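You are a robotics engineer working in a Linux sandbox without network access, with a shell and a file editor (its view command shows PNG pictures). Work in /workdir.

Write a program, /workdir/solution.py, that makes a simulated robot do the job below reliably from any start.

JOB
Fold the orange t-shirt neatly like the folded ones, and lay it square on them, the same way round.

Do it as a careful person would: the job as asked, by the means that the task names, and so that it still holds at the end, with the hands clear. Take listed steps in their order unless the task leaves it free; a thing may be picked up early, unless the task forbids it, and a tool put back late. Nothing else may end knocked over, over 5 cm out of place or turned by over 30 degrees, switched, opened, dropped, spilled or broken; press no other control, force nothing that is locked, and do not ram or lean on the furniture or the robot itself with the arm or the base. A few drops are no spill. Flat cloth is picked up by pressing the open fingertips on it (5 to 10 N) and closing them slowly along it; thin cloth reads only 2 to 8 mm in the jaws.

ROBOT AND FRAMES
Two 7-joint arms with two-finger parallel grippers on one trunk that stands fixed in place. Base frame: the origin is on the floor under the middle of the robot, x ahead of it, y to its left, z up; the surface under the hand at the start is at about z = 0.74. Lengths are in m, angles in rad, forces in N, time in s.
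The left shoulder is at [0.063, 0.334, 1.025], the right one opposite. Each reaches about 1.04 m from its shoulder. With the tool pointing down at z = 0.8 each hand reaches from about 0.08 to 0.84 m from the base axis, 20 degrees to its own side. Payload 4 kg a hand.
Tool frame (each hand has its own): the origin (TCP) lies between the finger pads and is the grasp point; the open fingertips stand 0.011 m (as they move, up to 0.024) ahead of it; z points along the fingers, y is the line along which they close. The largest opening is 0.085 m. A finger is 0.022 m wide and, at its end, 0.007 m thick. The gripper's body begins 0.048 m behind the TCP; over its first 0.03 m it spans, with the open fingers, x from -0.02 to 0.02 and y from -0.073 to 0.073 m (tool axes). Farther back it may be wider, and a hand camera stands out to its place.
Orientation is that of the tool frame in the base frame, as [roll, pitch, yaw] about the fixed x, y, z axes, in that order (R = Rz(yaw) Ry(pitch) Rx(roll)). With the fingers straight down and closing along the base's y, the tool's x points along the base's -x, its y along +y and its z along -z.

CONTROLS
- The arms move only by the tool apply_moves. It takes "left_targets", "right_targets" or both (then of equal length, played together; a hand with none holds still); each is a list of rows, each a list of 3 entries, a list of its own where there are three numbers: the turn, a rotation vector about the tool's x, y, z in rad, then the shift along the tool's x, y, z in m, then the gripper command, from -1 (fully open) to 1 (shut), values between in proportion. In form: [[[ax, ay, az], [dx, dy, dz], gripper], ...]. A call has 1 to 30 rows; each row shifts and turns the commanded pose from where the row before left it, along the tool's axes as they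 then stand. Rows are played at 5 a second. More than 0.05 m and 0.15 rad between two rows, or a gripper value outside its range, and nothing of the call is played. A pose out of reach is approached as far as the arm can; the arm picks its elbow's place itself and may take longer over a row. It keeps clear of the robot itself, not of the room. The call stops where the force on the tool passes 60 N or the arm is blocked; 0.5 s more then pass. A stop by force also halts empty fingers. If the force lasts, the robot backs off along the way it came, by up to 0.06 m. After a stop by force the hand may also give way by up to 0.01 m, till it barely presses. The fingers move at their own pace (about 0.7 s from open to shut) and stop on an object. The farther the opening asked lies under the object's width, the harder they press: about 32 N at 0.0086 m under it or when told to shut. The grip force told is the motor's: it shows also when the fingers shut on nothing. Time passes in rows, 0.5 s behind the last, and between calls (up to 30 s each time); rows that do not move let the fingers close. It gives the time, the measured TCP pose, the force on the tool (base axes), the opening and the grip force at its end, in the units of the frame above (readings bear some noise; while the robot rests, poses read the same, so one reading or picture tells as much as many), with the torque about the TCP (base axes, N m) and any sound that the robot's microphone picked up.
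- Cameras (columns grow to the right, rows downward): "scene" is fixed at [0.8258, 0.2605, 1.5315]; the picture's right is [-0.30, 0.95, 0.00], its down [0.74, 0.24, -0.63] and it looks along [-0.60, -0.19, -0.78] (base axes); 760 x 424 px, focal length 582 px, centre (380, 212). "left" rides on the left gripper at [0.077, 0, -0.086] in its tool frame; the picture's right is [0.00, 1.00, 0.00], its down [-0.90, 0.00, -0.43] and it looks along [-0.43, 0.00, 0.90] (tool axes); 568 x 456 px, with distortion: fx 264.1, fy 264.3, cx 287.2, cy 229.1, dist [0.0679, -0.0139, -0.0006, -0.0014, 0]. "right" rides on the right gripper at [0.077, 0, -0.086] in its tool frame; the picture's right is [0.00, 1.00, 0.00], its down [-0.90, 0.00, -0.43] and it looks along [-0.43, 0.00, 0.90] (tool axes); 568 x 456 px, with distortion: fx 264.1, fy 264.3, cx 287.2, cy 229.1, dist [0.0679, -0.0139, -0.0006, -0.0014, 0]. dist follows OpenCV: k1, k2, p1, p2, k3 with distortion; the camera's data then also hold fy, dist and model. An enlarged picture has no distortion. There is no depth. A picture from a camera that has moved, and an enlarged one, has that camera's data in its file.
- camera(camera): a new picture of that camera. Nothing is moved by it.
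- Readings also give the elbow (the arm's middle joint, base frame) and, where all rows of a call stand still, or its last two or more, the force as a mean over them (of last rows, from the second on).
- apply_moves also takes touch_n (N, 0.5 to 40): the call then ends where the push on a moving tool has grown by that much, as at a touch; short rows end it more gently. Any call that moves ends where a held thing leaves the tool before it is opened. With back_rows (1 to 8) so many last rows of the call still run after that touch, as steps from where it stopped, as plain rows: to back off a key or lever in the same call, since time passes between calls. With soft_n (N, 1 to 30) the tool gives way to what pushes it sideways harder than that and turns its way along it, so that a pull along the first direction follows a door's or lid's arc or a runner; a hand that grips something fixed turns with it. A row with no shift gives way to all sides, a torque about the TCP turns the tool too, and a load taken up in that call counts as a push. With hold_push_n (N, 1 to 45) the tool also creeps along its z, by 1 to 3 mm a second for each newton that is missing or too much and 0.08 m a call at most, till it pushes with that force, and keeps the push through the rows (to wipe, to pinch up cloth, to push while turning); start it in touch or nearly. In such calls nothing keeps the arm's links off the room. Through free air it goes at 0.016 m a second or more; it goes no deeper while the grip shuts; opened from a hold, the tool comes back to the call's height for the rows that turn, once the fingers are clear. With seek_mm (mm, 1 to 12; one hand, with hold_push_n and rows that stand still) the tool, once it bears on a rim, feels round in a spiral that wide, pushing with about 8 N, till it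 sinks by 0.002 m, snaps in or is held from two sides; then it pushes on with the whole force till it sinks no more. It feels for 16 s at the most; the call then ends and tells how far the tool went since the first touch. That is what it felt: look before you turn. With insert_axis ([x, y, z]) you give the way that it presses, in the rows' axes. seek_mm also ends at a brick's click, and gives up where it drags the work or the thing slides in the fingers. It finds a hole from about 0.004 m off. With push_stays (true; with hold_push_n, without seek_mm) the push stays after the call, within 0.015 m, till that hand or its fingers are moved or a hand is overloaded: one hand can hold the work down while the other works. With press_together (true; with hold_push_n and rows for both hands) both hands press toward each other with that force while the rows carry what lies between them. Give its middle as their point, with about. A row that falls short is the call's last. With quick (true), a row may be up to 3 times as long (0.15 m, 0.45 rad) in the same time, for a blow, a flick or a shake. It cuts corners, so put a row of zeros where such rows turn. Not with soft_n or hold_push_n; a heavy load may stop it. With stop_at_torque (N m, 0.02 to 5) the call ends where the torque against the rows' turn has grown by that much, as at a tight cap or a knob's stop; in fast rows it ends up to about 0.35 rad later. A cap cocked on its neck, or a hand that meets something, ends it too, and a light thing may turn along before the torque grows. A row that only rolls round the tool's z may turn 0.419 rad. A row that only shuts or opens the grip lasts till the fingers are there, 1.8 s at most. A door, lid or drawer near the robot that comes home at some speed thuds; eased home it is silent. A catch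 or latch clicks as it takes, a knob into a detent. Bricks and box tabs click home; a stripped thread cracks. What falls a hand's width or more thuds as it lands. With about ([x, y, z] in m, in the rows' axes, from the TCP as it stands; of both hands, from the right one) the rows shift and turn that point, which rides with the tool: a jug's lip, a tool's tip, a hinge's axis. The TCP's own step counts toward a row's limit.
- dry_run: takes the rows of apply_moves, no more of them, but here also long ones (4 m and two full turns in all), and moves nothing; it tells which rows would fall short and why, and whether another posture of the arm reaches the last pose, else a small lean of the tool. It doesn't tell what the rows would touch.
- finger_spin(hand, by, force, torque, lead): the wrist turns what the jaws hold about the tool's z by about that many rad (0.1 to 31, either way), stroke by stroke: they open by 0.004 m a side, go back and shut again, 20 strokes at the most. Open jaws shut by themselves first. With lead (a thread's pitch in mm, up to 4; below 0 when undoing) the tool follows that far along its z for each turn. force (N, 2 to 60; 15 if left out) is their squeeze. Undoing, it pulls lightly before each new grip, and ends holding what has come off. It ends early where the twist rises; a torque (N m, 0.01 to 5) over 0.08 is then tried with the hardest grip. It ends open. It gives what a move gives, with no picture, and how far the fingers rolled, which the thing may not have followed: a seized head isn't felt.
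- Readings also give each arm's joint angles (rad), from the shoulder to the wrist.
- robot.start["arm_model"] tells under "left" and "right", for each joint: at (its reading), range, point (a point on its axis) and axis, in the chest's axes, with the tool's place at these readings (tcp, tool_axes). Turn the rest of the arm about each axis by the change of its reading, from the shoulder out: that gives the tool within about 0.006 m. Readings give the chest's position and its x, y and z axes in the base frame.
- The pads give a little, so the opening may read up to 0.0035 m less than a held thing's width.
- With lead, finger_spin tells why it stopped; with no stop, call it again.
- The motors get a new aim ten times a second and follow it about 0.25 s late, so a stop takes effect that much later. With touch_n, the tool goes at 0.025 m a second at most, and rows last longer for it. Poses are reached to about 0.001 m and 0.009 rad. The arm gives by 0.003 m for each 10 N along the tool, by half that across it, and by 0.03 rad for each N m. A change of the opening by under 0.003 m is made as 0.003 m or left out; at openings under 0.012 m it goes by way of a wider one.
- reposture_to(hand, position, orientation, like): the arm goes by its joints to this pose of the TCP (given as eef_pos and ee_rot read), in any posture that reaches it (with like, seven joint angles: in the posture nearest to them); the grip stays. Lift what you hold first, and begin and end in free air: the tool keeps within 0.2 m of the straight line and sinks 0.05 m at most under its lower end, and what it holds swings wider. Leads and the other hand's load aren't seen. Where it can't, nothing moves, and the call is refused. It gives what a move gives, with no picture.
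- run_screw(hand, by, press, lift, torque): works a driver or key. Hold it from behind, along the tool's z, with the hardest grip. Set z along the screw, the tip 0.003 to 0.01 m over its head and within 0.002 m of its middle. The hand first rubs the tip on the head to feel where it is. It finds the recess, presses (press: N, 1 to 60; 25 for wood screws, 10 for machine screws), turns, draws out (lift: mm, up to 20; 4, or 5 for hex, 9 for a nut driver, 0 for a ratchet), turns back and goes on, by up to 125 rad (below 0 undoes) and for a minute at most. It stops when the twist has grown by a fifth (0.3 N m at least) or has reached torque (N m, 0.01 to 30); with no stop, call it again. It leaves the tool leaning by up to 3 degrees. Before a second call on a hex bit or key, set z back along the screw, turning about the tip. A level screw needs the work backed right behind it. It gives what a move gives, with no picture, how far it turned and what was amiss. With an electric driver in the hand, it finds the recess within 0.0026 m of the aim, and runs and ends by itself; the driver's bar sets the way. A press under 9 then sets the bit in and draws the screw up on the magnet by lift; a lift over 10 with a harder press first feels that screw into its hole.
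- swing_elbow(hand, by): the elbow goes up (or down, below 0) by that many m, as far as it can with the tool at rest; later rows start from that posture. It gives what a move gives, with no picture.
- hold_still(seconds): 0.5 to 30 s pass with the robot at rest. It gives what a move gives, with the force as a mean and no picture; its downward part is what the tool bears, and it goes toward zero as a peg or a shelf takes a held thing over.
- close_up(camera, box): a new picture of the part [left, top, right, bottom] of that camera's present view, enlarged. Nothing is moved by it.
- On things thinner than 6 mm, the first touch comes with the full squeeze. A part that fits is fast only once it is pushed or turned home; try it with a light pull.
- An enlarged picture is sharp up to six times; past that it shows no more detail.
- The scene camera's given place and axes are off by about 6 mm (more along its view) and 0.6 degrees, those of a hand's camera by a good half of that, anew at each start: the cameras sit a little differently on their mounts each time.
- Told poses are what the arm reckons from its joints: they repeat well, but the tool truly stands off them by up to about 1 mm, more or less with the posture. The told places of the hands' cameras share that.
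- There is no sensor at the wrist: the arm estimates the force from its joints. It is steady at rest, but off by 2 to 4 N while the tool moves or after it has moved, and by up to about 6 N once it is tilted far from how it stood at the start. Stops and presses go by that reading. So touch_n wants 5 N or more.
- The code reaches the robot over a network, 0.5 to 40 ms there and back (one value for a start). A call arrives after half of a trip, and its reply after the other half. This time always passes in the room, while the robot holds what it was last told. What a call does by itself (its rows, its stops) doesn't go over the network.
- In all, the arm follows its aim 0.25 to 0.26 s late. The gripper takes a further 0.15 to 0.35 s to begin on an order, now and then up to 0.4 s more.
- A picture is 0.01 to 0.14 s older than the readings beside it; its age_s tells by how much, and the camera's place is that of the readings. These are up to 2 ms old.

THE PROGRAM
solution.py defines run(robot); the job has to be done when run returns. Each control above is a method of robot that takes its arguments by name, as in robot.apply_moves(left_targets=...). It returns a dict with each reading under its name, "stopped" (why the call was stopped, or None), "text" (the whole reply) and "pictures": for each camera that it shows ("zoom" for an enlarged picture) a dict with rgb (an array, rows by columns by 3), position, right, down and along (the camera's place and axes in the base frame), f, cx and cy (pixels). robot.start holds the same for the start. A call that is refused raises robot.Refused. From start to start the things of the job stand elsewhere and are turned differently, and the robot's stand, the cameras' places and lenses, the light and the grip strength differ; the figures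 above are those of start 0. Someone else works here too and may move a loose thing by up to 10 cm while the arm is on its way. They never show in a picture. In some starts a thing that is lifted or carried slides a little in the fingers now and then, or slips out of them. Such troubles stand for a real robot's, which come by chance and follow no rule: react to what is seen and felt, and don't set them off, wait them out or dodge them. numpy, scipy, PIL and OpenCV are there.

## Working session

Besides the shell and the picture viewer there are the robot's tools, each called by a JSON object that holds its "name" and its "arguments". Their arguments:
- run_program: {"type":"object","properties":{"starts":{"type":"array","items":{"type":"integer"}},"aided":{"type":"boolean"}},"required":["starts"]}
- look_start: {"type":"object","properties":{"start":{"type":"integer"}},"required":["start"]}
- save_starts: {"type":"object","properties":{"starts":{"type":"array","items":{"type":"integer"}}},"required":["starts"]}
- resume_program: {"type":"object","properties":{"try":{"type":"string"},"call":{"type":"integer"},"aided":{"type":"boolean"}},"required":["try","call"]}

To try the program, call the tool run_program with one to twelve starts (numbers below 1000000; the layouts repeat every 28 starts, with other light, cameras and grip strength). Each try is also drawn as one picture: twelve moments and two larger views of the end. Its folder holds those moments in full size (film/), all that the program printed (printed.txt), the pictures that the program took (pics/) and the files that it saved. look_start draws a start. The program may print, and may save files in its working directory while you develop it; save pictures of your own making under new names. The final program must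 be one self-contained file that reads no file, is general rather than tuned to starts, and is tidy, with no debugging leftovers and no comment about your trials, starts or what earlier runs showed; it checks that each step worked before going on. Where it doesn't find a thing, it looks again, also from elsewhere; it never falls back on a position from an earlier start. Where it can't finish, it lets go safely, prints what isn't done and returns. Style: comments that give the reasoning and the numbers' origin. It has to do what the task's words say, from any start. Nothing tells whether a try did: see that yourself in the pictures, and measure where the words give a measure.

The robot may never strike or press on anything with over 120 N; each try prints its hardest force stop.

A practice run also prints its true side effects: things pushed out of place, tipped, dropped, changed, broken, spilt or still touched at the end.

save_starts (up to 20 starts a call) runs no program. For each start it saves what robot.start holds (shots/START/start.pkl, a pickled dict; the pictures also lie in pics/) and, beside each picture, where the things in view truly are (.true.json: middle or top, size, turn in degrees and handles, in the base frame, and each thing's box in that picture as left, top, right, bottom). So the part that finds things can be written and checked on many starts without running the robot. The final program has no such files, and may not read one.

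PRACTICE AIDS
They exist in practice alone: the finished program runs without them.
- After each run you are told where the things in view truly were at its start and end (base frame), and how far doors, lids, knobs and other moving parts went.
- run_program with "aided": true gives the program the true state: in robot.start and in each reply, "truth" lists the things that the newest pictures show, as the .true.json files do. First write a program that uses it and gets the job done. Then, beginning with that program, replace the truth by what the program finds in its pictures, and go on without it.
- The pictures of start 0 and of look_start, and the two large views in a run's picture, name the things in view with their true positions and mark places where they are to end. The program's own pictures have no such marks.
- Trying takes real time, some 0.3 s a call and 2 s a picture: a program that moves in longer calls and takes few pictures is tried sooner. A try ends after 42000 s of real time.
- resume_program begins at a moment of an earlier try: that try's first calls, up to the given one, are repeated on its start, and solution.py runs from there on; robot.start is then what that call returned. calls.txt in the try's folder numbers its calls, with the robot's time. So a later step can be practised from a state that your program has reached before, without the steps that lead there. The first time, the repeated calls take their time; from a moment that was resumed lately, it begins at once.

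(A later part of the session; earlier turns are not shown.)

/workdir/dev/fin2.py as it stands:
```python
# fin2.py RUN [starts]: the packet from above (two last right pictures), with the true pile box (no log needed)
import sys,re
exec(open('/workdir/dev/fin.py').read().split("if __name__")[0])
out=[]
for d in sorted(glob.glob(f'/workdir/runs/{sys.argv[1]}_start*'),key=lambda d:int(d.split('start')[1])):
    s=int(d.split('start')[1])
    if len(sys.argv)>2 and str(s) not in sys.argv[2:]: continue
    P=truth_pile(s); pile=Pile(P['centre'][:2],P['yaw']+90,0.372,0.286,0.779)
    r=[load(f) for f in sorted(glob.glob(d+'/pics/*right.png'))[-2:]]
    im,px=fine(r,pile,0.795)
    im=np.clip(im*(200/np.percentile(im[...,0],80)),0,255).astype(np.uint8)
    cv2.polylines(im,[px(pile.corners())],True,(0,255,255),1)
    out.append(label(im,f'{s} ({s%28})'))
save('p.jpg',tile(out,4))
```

{"name": "run_program", "arguments": {"starts": [5054,5058,5060,5066,5053,5050,5051,5055,5040,5045,5047,5064]}}

```text
start 5054: the program ran to its end; ended at 266 s after 139 calls; force stops 0; side effects: none; picture: runs/043_start5054/film.png
truly, at the start (base frame, m): orange t-shirt middle [0.508, -0.006, 0.764], its own corners (two of the hem, then the upper outer ends) [[0.359, 0.094, 0.742], [0.294, 0.005, 0.755], [0.553, -0.197, 0.741], [0.441, 0.085, 0.775]], the middle of its top edge [0.662, -0.013, 0.742], 27% lying open; folded orange t-shirt middle [0.53, -0.454, 0.769], turned -69.0 degrees; folded orange t-shirt middle [0.534, -0.464, 0.749], turned -72.0 degrees
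truly, at the end (base frame, m): orange t-shirt middle [0.515, -0.466, 0.793], its own corners (two of the hem, then the upper outer ends) [[0.605, -0.338, 0.784], [0.614, -0.428, 0.781], [0.582, -0.431, 0.78], [0.598, -0.474, 0.805]], the middle of its top edge [0.683, -0.409, 0.781], 28% lying open; folded orange t-shirt middle [0.53, -0.454, 0.769], turned -69.0 degrees
The shirt lies folded on the pile.

start 5058: the program ran to its end; ended at 257 s after 136 calls; force stops 0; side effects: none; picture: runs/043_start5058/film.png
truly, at the start (base frame, m): orange t-shirt middle [0.544, 0.0, 0.764], its own corners (two of the hem, then the upper outer ends) [[0.406, 0.116, 0.742], [0.332, 0.035, 0.755], [0.568, -0.195, 0.741], [0.487, 0.098, 0.775]], the middle of its top edge [0.696, -0.024, 0.742], 27% lying open; folded orange t-shirt middle [0.564, -0.453, 0.769], turned -83.0 degrees; folded orange t-shirt middle [0.569, -0.453, 0.749], turned -85.0 degrees
truly, at the end (base frame, m): orange t-shirt middle [0.54, -0.449, 0.795], its own corners (two of the hem, then the upper outer ends) [[0.619, -0.347, 0.783], [0.641, -0.437, 0.781], [0.631, -0.461, 0.78], [0.578, -0.435, 0.802]], the middle of its top edge [0.716, -0.435, 0.781], 27% lying open; folded orange t-shirt middle [0.564, -0.453, 0.769], turned -83.0 degrees
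The shirt lies folded on the pile.

start 5060: the program ran to its end; ended at 269 s after 138 calls; force stops 0; side effects: none; picture: runs/043_start5060/film.png
truly, at the start (base frame, m): orange t-shirt middle [0.472, -0.022, 0.764], its own corners (two of the hem, then the upper outer ends) [[0.326, 0.081, 0.742], [0.259, -0.006, 0.755], [0.513, -0.215, 0.741], [0.408, 0.07, 0.775]], the middle of its top edge [0.626, -0.034, 0.742], 27% lying open; folded orange t-shirt middle [0.497, -0.461, 0.769], turned -91.0 degrees; folded orange t-shirt middle [0.503, -0.472, 0.749], turned -94.0 degrees
truly, at the end (base frame, m): orange t-shirt middle [0.483, -0.466, 0.793], its own corners (two of the hem, then the upper outer ends) [[0.624, -0.394, 0.781], [0.603, -0.526, 0.784], [0.562, -0.466, 0.781], [0.551, -0.459, 0.797]], the middle of its top edge [0.66, -0.469, 0.781], 29% lying open
The shirt lies folded on the pile.

start 5066: the program ran to its end; ended at 249 s after 136 calls; force stops 0; side effects: none; picture: runs/043_start5066/film.png
truly, at the start (base frame, m): orange t-shirt middle [0.592, -0.063, 0.764], its own corners (two of the hem, then the upper outer ends) [[0.449, 0.046, 0.742], [0.379, -0.038, 0.755], [0.625, -0.256, 0.741], [0.531, 0.032, 0.775]], the middle of its top edge [0.745, -0.08, 0.742], 27% lying open; folded orange t-shirt middle [0.567, -0.469, 0.769], turned -91.0 degrees; folded orange t-shirt middle [0.573, -0.479, 0.749], turned -93.0 degrees
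truly, at the end (base frame, m): orange t-shirt middle [0.557, -0.476, 0.792], its own corners (two of the hem, then the upper outer ends) [[0.692, -0.417, 0.781], [0.692, -0.518, 0.782], [0.612, -0.485, 0.78], [0.614, -0.52, 0.802]], the middle of its top edge [0.734, -0.467, 0.781], 28% lying open
The shirt lies folded on the pile.

start 5053: the program ran to its end; ended at 265 s after 141 calls; force stops 0; side effects: none; picture: runs/043_start5053/film.png
truly, at the start (base frame, m): orange t-shirt middle [0.569, 0.112, 0.764], its own corners (two of the hem, then the upper outer ends) [[0.416, 0.204, 0.742], [0.355, 0.113, 0.755], [0.624, -0.078, 0.741], [0.499, 0.199, 0.775]], the middle of its top edge [0.724, 0.111, 0.742], 27% lying open; folded orange t-shirt middle [0.618, -0.347, 0.769], turned -98.0 degrees; folded orange t-shirt middle [0.621, -0.358, 0.749], turned -101.0 degrees
truly, at the end (base frame, m): orange t-shirt middle [0.602, -0.358, 0.791], its own corners (two of the hem, then the upper outer ends) [[0.75, -0.273, 0.781], [0.726, -0.386, 0.781], [0.681, -0.381, 0.78], [0.638, -0.386, 0.796]], the middle of its top edge [0.788, -0.364, 0.787], 31% lying open; folded orange t-shirt middle [0.618, -0.347, 0.769], turned -98.0 degrees
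Not done: the shirt lies on the pile, but stands out over its edges.

start 5050: the program ran to its end; ended at 263 s after 136 calls; force stops 0; side effects: none; picture: runs/043_start5050/film.png
truly, at the start (base frame, m): orange t-shirt middle [0.55, 0.036, 0.764], its own corners (two of the hem, then the upper outer ends) [[0.4, 0.134, 0.742], [0.336, 0.044, 0.755], [0.598, -0.155, 0.741], [0.482, 0.126, 0.775]], the middle of its top edge [0.704, 0.03, 0.742], 27% lying open; folded orange t-shirt middle [0.571, -0.409, 0.769], turned -99.0 degrees; folded orange t-shirt middle [0.574, -0.419, 0.749], turned -101.0 degrees
truly, at the end (base frame, m): orange t-shirt middle [0.553, -0.41, 0.793], its own corners (two of the hem, then the upper outer ends) [[0.702, -0.334, 0.785], [0.686, -0.418, 0.79], [0.629, -0.419, 0.78], [0.612, -0.452, 0.803]], the middle of its top edge [0.726, -0.438, 0.781], 27% lying open; folded orange t-shirt middle [0.571, -0.409, 0.769], turned -99.0 degrees
The shirt lies folded on the pile.

start 5051: the program ran to its end; ended at 268 s after 143 calls; force stops 0; side effects: none; picture: runs/043_start5051/film.png
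truly, at the start (base frame, m): orange t-shirt middle [0.61, 0.335, 0.764], its own corners (two of the hem, then the upper outer ends) [[0.457, 0.43, 0.742], [0.395, 0.339, 0.755], [0.661, 0.145, 0.741], [0.54, 0.424, 0.775]], the middle of its top edge [0.764, 0.332, 0.742], 27% lying open; folded orange t-shirt middle [0.615, -0.103, 0.769], turned -99.0 degrees; folded orange t-shirt middle [0.618, -0.113, 0.749], turned -101.0 degrees
truly, at the end (base frame, m): orange t-shirt middle [0.604, -0.107, 0.79], its own corners (two of the hem, then the upper outer ends) [[0.759, -0.069, 0.781], [0.733, -0.192, 0.781], [0.646, -0.096, 0.795], [0.666, -0.096, 0.78]], the middle of its top edge [0.782, -0.141, 0.781], 30% lying open; folded orange t-shirt middle [0.615, -0.103, 0.769], turned -99.0 degrees
The shirt lies folded on the pile.

start 5055: the program ran to its end; ended at 273 s after 139 calls; force stops 0; side effects: none; picture: runs/043_start5055/film.png
truly, at the start (base frame, m): orange t-shirt middle [0.57, 0.497, 0.764], its own corners (two of the hem, then the upper outer ends) [[0.425, 0.603, 0.742], [0.356, 0.517, 0.755], [0.607, 0.304, 0.741], [0.507, 0.591, 0.775]], the middle of its top edge [0.724, 0.483, 0.742], 27% lying open; folded orange t-shirt middle [0.604, 0.052, 0.769], turned -80.0 degrees; folded orange t-shirt middle [0.609, 0.053, 0.749], turned -83.0 degrees
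truly, at the end (base frame, m): orange t-shirt middle [0.588, 0.058, 0.791], its own corners (two of the hem, then the upper outer ends) [[0.729, 0.157, 0.781], [0.734, 0.006, 0.786], [0.637, 0.085, 0.795], [0.648, 0.078, 0.78]], the middle of its top edge [0.767, 0.076, 0.781], 30% lying open
The shirt lies folded on the pile.

start 5040: the program ran to its end; ended at 252 s after 135 calls; force stops 0; side effects: none; picture: runs/043_start5040/film.png
truly, at the start (base frame, m): orange t-shirt middle [0.511, 0.134, 0.764], its own corners (two of the hem, then the upper outer ends) [[0.356, 0.224, 0.742], [0.297, 0.131, 0.755], [0.569, -0.054, 0.741], [0.439, 0.22, 0.775]], the middle of its top edge [0.665, 0.136, 0.742], 27% lying open; folded orange t-shirt middle [0.544, -0.301, 0.769], turned -88.0 degrees; folded orange t-shirt middle [0.55, -0.307, 0.749], turned -91.0 degrees
truly, at the end (base frame, m): orange t-shirt middle [0.535, -0.305, 0.792], its own corners (two of the hem, then the upper outer ends) [[0.675, -0.228, 0.781], [0.665, -0.327, 0.781], [0.616, -0.325, 0.78], [0.56, -0.334, 0.803]], the middle of its top edge [0.709, -0.285, 0.781], 29% lying open; folded orange t-shirt middle [0.544, -0.301, 0.769], turned -88.0 degrees
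The shirt lies folded on the pile.

start 5045: the program ran to its end; ended at 255 s after 135 calls; force stops 0; side effects: none; picture: runs/043_start5045/film.png
truly, at the start (base frame, m): orange t-shirt middle [0.523, 0.101, 0.764], its own corners (two of the hem, then the upper outer ends) [[0.372, 0.198, 0.742], [0.309, 0.108, 0.755], [0.572, -0.09, 0.741], [0.455, 0.19, 0.775]], the middle of its top edge [0.677, 0.096, 0.742], 27% lying open; folded orange t-shirt middle [0.515, -0.341, 0.769], turned -88.0 degrees; folded orange t-shirt middle [0.52, -0.347, 0.749], turned -90.0 degrees
truly, at the end (base frame, m): orange t-shirt middle [0.504, -0.342, 0.792], its own corners (two of the hem, then the upper outer ends) [[0.646, -0.258, 0.781], [0.631, -0.341, 0.786], [0.572, -0.342, 0.78], [0.55, -0.39, 0.803]], the middle of its top edge [0.684, -0.33, 0.781], 28% lying open; folded orange t-shirt middle [0.515, -0.341, 0.769], turned -88.0 degrees
The shirt lies folded on the pile.

start 5047: the program ran to its end; ended at 256 s after 135 calls; force stops 0; side effects: none; picture: runs/043_start5047/film.png
truly, at the start (base frame, m): orange t-shirt middle [0.573, 0.064, 0.764], its own corners (two of the hem, then the upper outer ends) [[0.424, 0.164, 0.742], [0.359, 0.075, 0.755], [0.618, -0.127, 0.741], [0.507, 0.155, 0.775]], the middle of its top edge [0.727, 0.057, 0.742], 27% lying open; folded orange t-shirt middle [0.539, -0.369, 0.769], turned -87.0 degrees; folded orange t-shirt middle [0.544, -0.374, 0.749], turned -89.0 degrees
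truly, at the end (base frame, m): orange t-shirt middle [0.528, -0.369, 0.792], its own corners (two of the hem, then the upper outer ends) [[0.663, -0.303, 0.781], [0.678, -0.387, 0.787], [0.598, -0.4, 0.781], [0.566, -0.412, 0.803]], the middle of its top edge [0.707, -0.349, 0.781], 28% lying open; folded orange t-shirt middle [0.539, -0.369, 0.769], turned -87.0 degrees
The shirt lies folded on the pile.

start 5064: the program ran to its end; ended at 248 s after 138 calls; force stops 0; side effects: none; picture: runs/043_start5064/film.png
truly, at the start (base frame, m): orange t-shirt middle [0.496, 0.158, 0.764], its own corners (two of the hem, then the upper outer ends) [[0.357, 0.27, 0.742], [0.284, 0.187, 0.755], [0.525, -0.037, 0.741], [0.438, 0.254, 0.775]], the middle of its top edge [0.649, 0.137, 0.742], 27% lying open; folded orange t-shirt middle [0.501, -0.309, 0.769], turned -92.0 degrees; folded orange t-shirt middle [0.506, -0.321, 0.749], turned -95.0 degrees
truly, at the end (base frame, m): orange t-shirt middle [0.489, -0.31, 0.792], its own corners (two of the hem, then the upper outer ends) [[0.652, -0.248, 0.781], [0.629, -0.358, 0.78], [0.558, -0.322, 0.78], [0.518, -0.342, 0.802]], the middle of its top edge [0.665, -0.305, 0.781], 29% lying open; folded orange t-shirt middle [0.501, -0.309, 0.769], turned -92.0 degrees
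The shirt lies folded on the pile.
```

```bash
cd /workdir; cmp solution.py dev/final.py && echo same; python dev/fin2.py 043
```

```text
same
```

View /workdir/v/p.jpg

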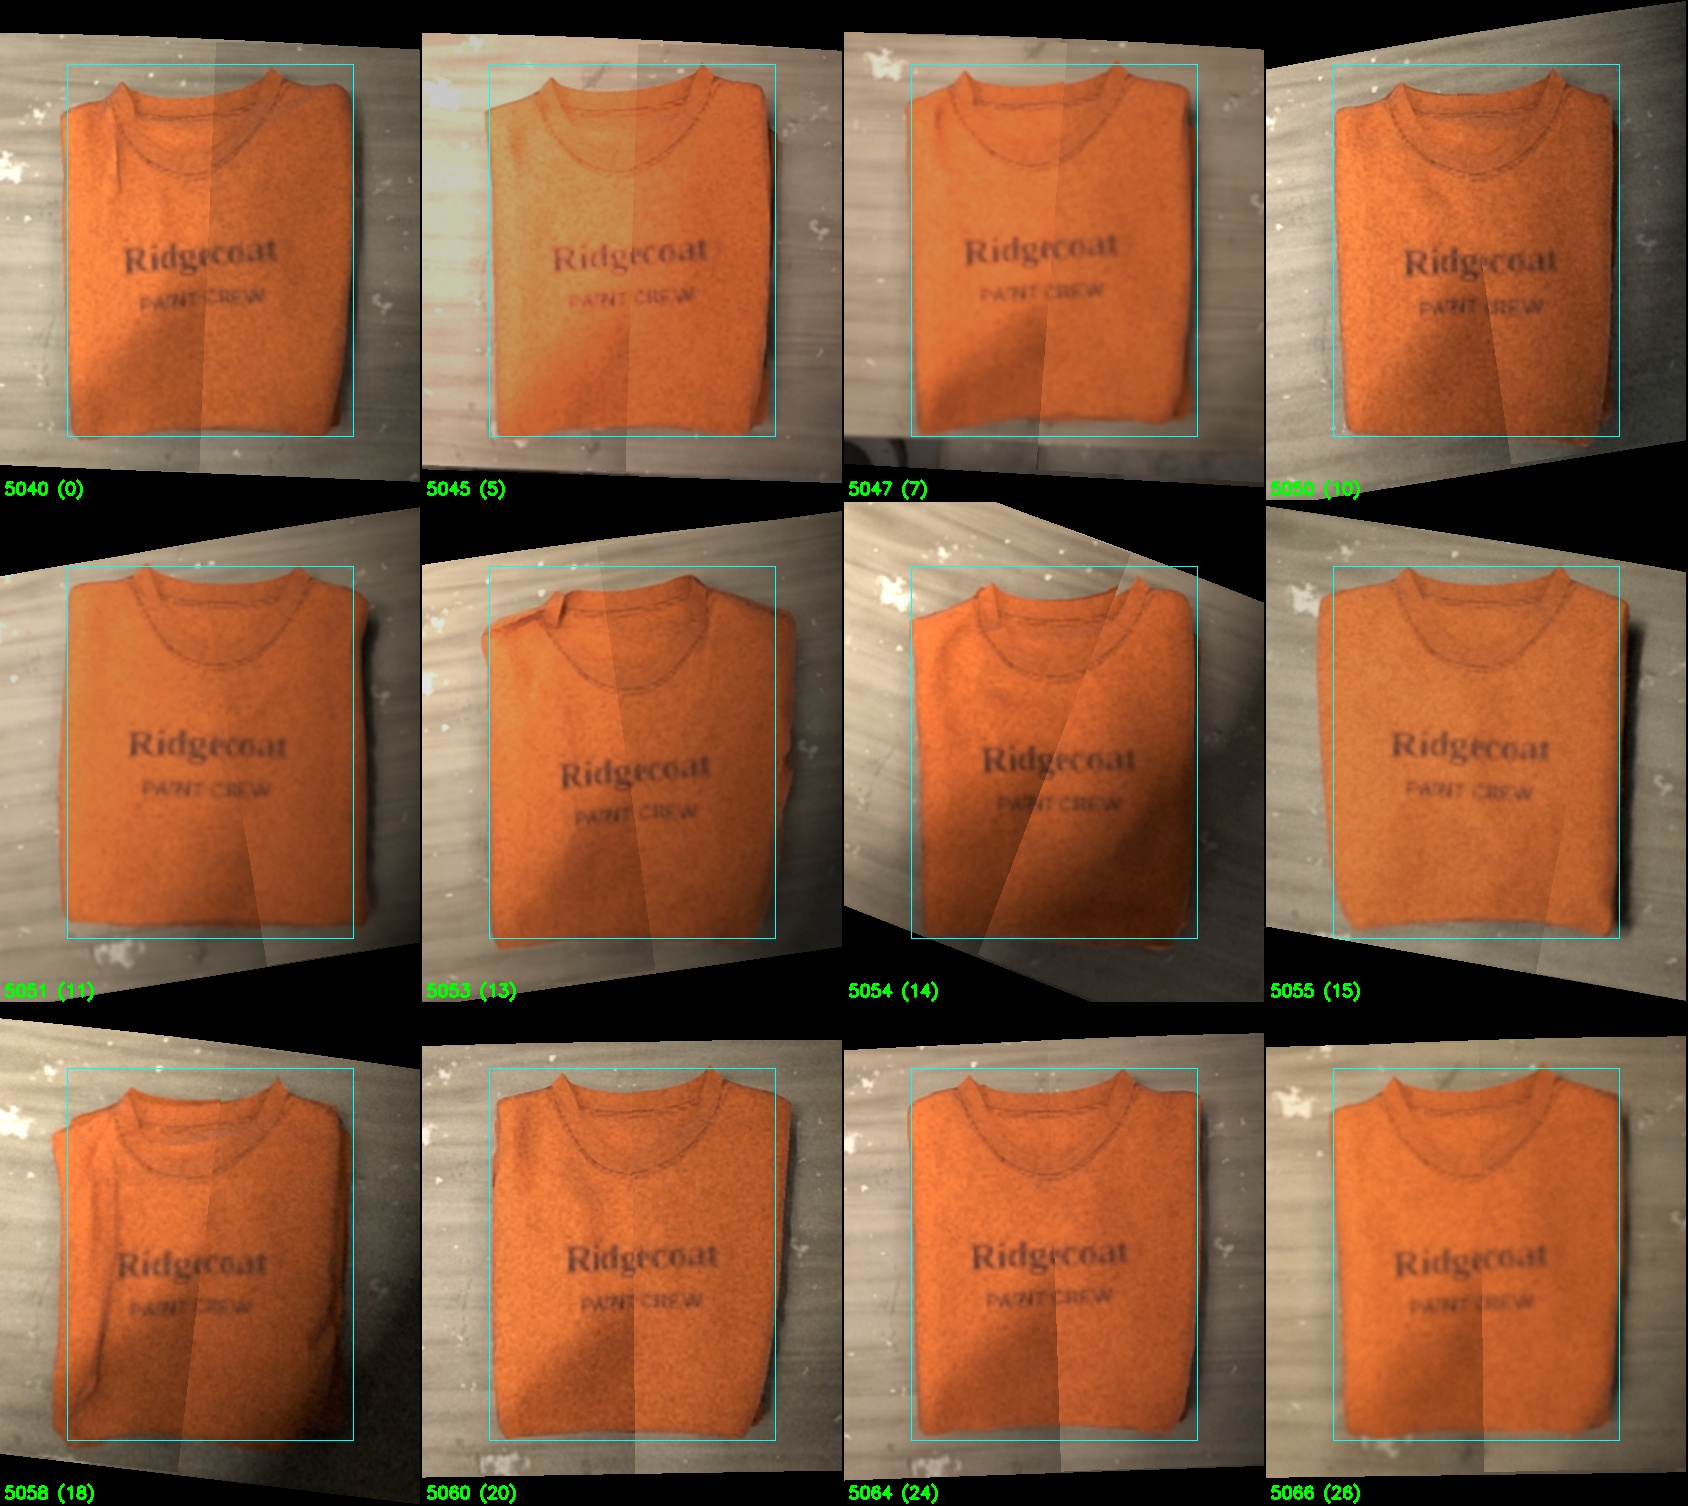

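```bash
cd /workdir; cat dev/doub2.py; cat dev/fin.py; sed -i 's/ps\[6:8\]/ps[8:10]/' dev/meas.py; python dev/meas.py 043; for s in 5053 5058; do echo $s; ls runs/043_start$s/pics | grep png | tr '\n' ' '; echo; tail -32 runs/043_start$s/calls.txt | tr '\n' ';'; echo; done
```

```text
# doub2.py RUN K [starts]: the K-th look (1 heap, 2 spread, 3 flat, 4 doubled) of runs without a log
import sys,re
exec(open('/workdir/dev/meas.py').read().split("out=[]")[0])
out=[]; K=int(sys.argv[2])
for d in sorted(glob.glob(f'/workdir/runs/{sys.argv[1]}_start*'),key=lambda d:int(d.split('start')[1])):
    s=int(d.split('start')[1])
    if len(sys.argv)>3 and str(s) not in sys.argv[3:]: continue
    P=truth_pile(s); pile=Pile(P['centre'][:2],P['yaw']+90,0.356,0.276,0.773)
    pl=calibrated([load(f) for f in sorted(glob.glob(d+'/pics/*left.png'))])
    i=len(pl)-4*(5-K); ps=pl[i:i+3]
    j=Job.__new__(Job); j.pile=pile; j.view=TopView(ps,pile=pile); j.shirt=j.view.patches()[0]; j.near=0.2
    if K==4:
        fr,length=j.doubled_frame(); txt='%.3f h %.1f'%(length,fr.heading); c=Frame(fr.point(0.18,0),fr.heading); im,px=fine(ps,c,CLOTH+0.004,0.0015,0.25,0.38)
        sh=j.view.edge(j.shirt,fr.point(0,np.array([0.141,-0.141])),fr.ahead); txt+=' sh %.3f %.3f'%tuple(sh)
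        for l in (0.141,-0.141): cv2.polylines(im,[px(fr.point(np.array([0.022,min(sh[0],0.674-length)-0.03]),l))],False,(0,255,255),1)
    else:
        c=Frame(GRID[j.shirt].mean(0),0); im,px=fine(ps,c,CLOTH,0.002,0.42,0.40); txt=''
    print(s,txt); im=np.clip(im*(200/np.percentile(im[...,0],85)),0,255).astype(np.uint8); out.append(label(im,f'{s} '+txt))
save('p.jpg',tile(out,4 if K<4 else 3))
# fin.py RUN [starts]: the packet from above, with the true pile outline
import sys,re
exec(open('/workdir/dev/t1.py').read())
def truth_pile(s):
    for t in true(s%28):
        if t['name'].startswith('folded'): return t
def pile_from_log(d):
    ls=[l for l in open(d+'/log.txt') if l.startswith('   pile')]
    v=[float(x) for x in re.findall(r'-?\d+\.?\d*',ls[-1])]
    return Pile(v[:2],v[2],*v[3:6])
def fine(ps,fr,z,res=0.001,ha=0.25,hl=0.21):
    a,l=np.meshgrid(np.arange(ha,-ha,-res),np.arange(hl,-hl,-res),indexing='ij'); P=fr.point(a,l)
    fin=np.zeros(a.shape); im=np.zeros((*a.shape,3),np.uint8)
    for p in ps:
        u,v,f=project(p,P,z); m=f>fin; im[m]=cv2.remap(p['rgb'],u,v,cv2.INTER_CUBIC)[m]; fin[m]=f[m]
    def px(q):
        aa,ll=fr.local(q); return np.round(np.c_[(hl-ll)/res,(ha-aa)/res]).astype(np.int32)
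    return im,px
if __name__=='__main__':
    out=[]
    ds=sorted(glob.glob(f'/workdir/runs/{sys.argv[1]}_start*'),key=lambda d:int(d.split('start')[1]))
    for d in ds:
        s=int(d.split('start')[1])
        if len(sys.argv)>2 and str(s) not in sys.argv[2:]: continue
        if re.search('TROUBLE|Traceback|is not folded',open(d+'/printed.txt').read()): continue
        ps=pics(os.path.basename(d)); r=[p for k,p in ps.items() if 'right' in k]
        pile=pile_from_log(d)
        im,px=fine(r[-2:],pile,0.79)
        im=np.clip(im*(200/np.percentile(im[...,0],80)),0,255).astype(np.uint8)
        cv2.polylines(im,[px(pile.corners())],True,(0,255,255),1)
        T=open(d+'/log.txt').read(); out.append(label(im,f'{s} ({s%28}) '+' '.join(re.findall(r'variant \d+ (.*)',T)[:1]+re.findall(r'chosen (.*)',T)[-1:])))
    save('p.jpg',tile(out,4))
5040 pile L 135 R 141 B 180 F 173 | out L    8[   4   11] R    2[  -6    6] B   -4[  -6    8] collar    7   10 | w 14 l 3 max out 26
5045 pile L 135 R 142 B 181 F 172 | out L    6[   4    8] R   -2[  -4    0] B    0[  -4   12] collar    9    6 | w 5 l 8 max out 22
5047 pile L 134 R 142 B 179 F 171 | out L   10[   8   12] R   -2[  -6    0] B   -4[  -6   10] collar    8   11 | w 10 l 5 max out 19
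5050 pile L 135 R 142 B 180 F 177 | out L    2[  -1    5] R   -2[  -5    0] B    8[   6   17] collar   -3   -5 | w 1 l 5 max out 16
5051 pile L 135 R 143 B 183 F 174 | out L   16[   4   20] R   16[   4   21] B   -6[  -8   -2] collar   11  -13 | w 31 l 5 max out 24
5053 pile L 135 R 141 B 179 F 173 | out L    6[   2   10] R   19[   2   25] B    6[   4   16] collar    5    9 | w 29 l 11 max out 26
5054 pile L 134 R 141 B 176 F 177 | out L    2[   0    9] R   -2[  -4    2] B    9[   6   14] collar    0   -9 | w 1 l 10 max out 16
5055 pile L 135 R 144 B 180 F 174 | out L   24[  11   27] R    2[  -2    8] B   -1[  -4   10] collar    5   -2 | w 27 l 5 max out 26
5058 pile L 135 R 142 B 180 F 176 | out L   14[   2   24] R   -4[  -7   -2] B    6[  -6   16] collar   -4   -1 | w 12 l 1 max out 25
5060 pile L 137 R 140 B 181 F 174 | out L    4[  -2    6] R   10[  -2   18] B    4[   2   11] collar    4   -3 | w 14 l 7 max out 22
5064 pile L 134 R 141 B 177 F 174 | out L    8[   4   10] R    4[  -4    8] B    0[  -4   10] collar    4   11 | w 14 l 5 max out 17
5066 pile L 136 R 141 B 179 F 177 | out L    2[  -3    6] R    4[  -4    8] B    0[  -6    8] collar    6    7 | w 10 l 6 max out 16
5053
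000_left.png 000_right.png 000_scene.png 005_left.png 009_left.png 011_left.png 013_left.png 016_right.png 020_right.png 022_right.png 024_right.png 028_left.png 030_left.png 033_left.png 035_right.png 037_right.png 040_right.png 044_right.png 046_right.png 050_left.png 052_left.png 054_left.png 062_left.png 063_right.png 077_right.png 079_right.png 083_left.png 085_left.png 087_left.png 093_left.png 094_right.png 106_right.png 110_right.png 113_left.png 115_left.png 118_left.png 125_left.png 126_right.png 137_right.png 139_right.png 142_left.png 144_left.png 146_left.png 152_left.png 153_right.png 164_right.png 166_right.png 
110 211.8 s apply_moves;111 211.8 s camera;112 213.3 s apply_moves;113 213.3 s camera;114 214.9 s apply_moves;115 216.8 s apply_moves;116 216.9 s camera;117 218.6 s apply_moves;118 218.6 s camera;119 221.3 s apply_moves;120 221.3 s camera;121 224.0 s apply_moves;122 225.5 s apply_moves;123 229.5 s apply_moves;124 231.2 s apply_moves;125 231.2 s camera;126 231.4 s camera;127 236.8 s apply_moves;128 242.3 s apply_moves;129 245.0 s apply_moves;130 248.8 s apply_moves;131 250.9 s apply_moves;132 253.4 s apply_moves;133 256.9 s apply_moves;134 259.1 s apply_moves;135 259.1 s camera;136 261.4 s apply_moves;137 261.4 s camera;138 262.4 s apply_moves;139 263.1 s apply_moves;140 263.8 s apply_moves;141 264.5 s apply_moves;
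5058
000_left.png 000_right.png 000_scene.png 005_left.png 009_left.png 011_left.png 013_left.png 016_right.png 020_right.png 022_right.png 024_right.png 028_left.png 030_left.png 033_left.png 035_right.png 037_right.png 040_right.png 044_right.png 046_right.png 050_left.png 052_left.png 054_left.png 062_left.png 063_right.png 075_right.png 077_right.png 080_left.png 083_left.png 085_left.png 091_left.png 092_right.png 104_right.png 106_right.png 110_left.png 112_left.png 114_left.png 120_left.png 121_right.png 134_right.png 136_right.png 139_left.png 141_left.png 144_left.png 151_right.png 152_left.png 163_right.png 165_right.png 
105 193.3 s reposture_to;106 194.7 s apply_moves;107 202.2 s reposture_to;108 203.6 s apply_moves;109 203.6 s camera;110 205.1 s apply_moves;111 205.2 s camera;112 206.9 s apply_moves;113 209.1 s apply_moves;114 209.2 s camera;115 210.9 s apply_moves;116 210.9 s camera;117 213.4 s apply_moves;118 213.5 s camera;119 217.0 s apply_moves;120 220.7 s apply_moves;121 222.9 s apply_moves;122 225.5 s apply_moves;123 227.0 s apply_moves;124 227.0 s camera;125 227.2 s camera;126 232.3 s apply_moves;127 237.8 s apply_moves;128 240.9 s apply_moves;129 245.6 s apply_moves;130 248.0 s apply_moves;131 249.9 s apply_moves;132 253.1 s apply_moves;133 255.7 s apply_moves;134 255.8 s camera;135 257.3 s apply_moves;136 257.3 s camera;
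```

```bash
cd /workdir; python dev/doub2.py 043 4
```

```text
5040 0.362 h 0.4 sh 0.323 0.337
5045 0.364 h -1.1 sh 0.324 0.336
5047 0.356 h 0.5 sh 0.321 0.328
5050 0.354 h 0.0 sh 0.318 0.327
5051 0.356 h 0.6 sh 0.324 0.327
5053 0.358 h -1.9 sh 0.307 0.336
5054 0.368 h 0.0 sh 0.329 0.340
5055 0.364 h 0.0 sh 0.327 0.335
5058 0.353 h -2.6 sh 0.302 0.329
5060 0.361 h 0.0 sh 0.329 0.334
5064 0.357 h 0.9 sh 0.324 0.330
5066 0.356 h -0.5 sh 0.319 0.335
```

View /workdir/v/p.jpg

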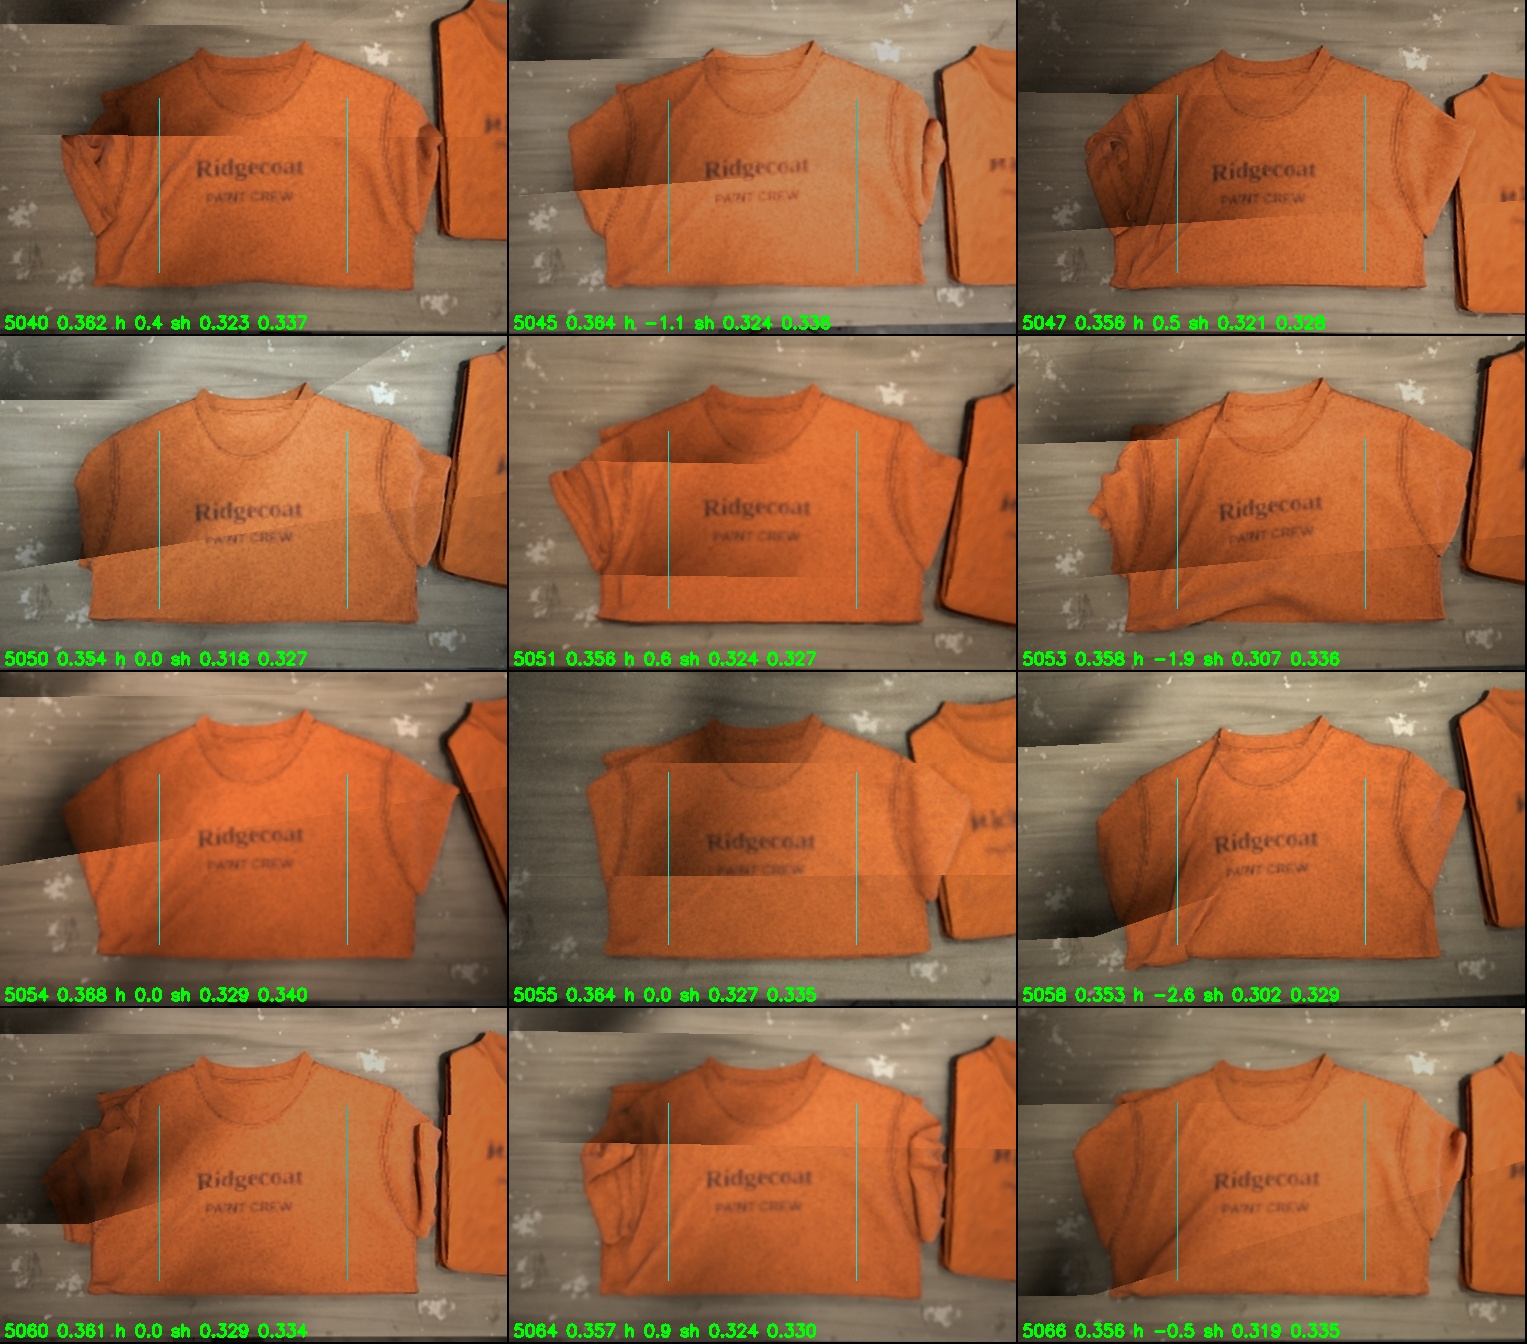

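```bash
cd /workdir; python dev/doub2.py 043 3 >/dev/null; cp v/p.jpg v/p3.jpg;  python dev/doub2.py 043 2 >/dev/null; cp v/p.jpg v/p2.jpg
```

```text
(no output)
```

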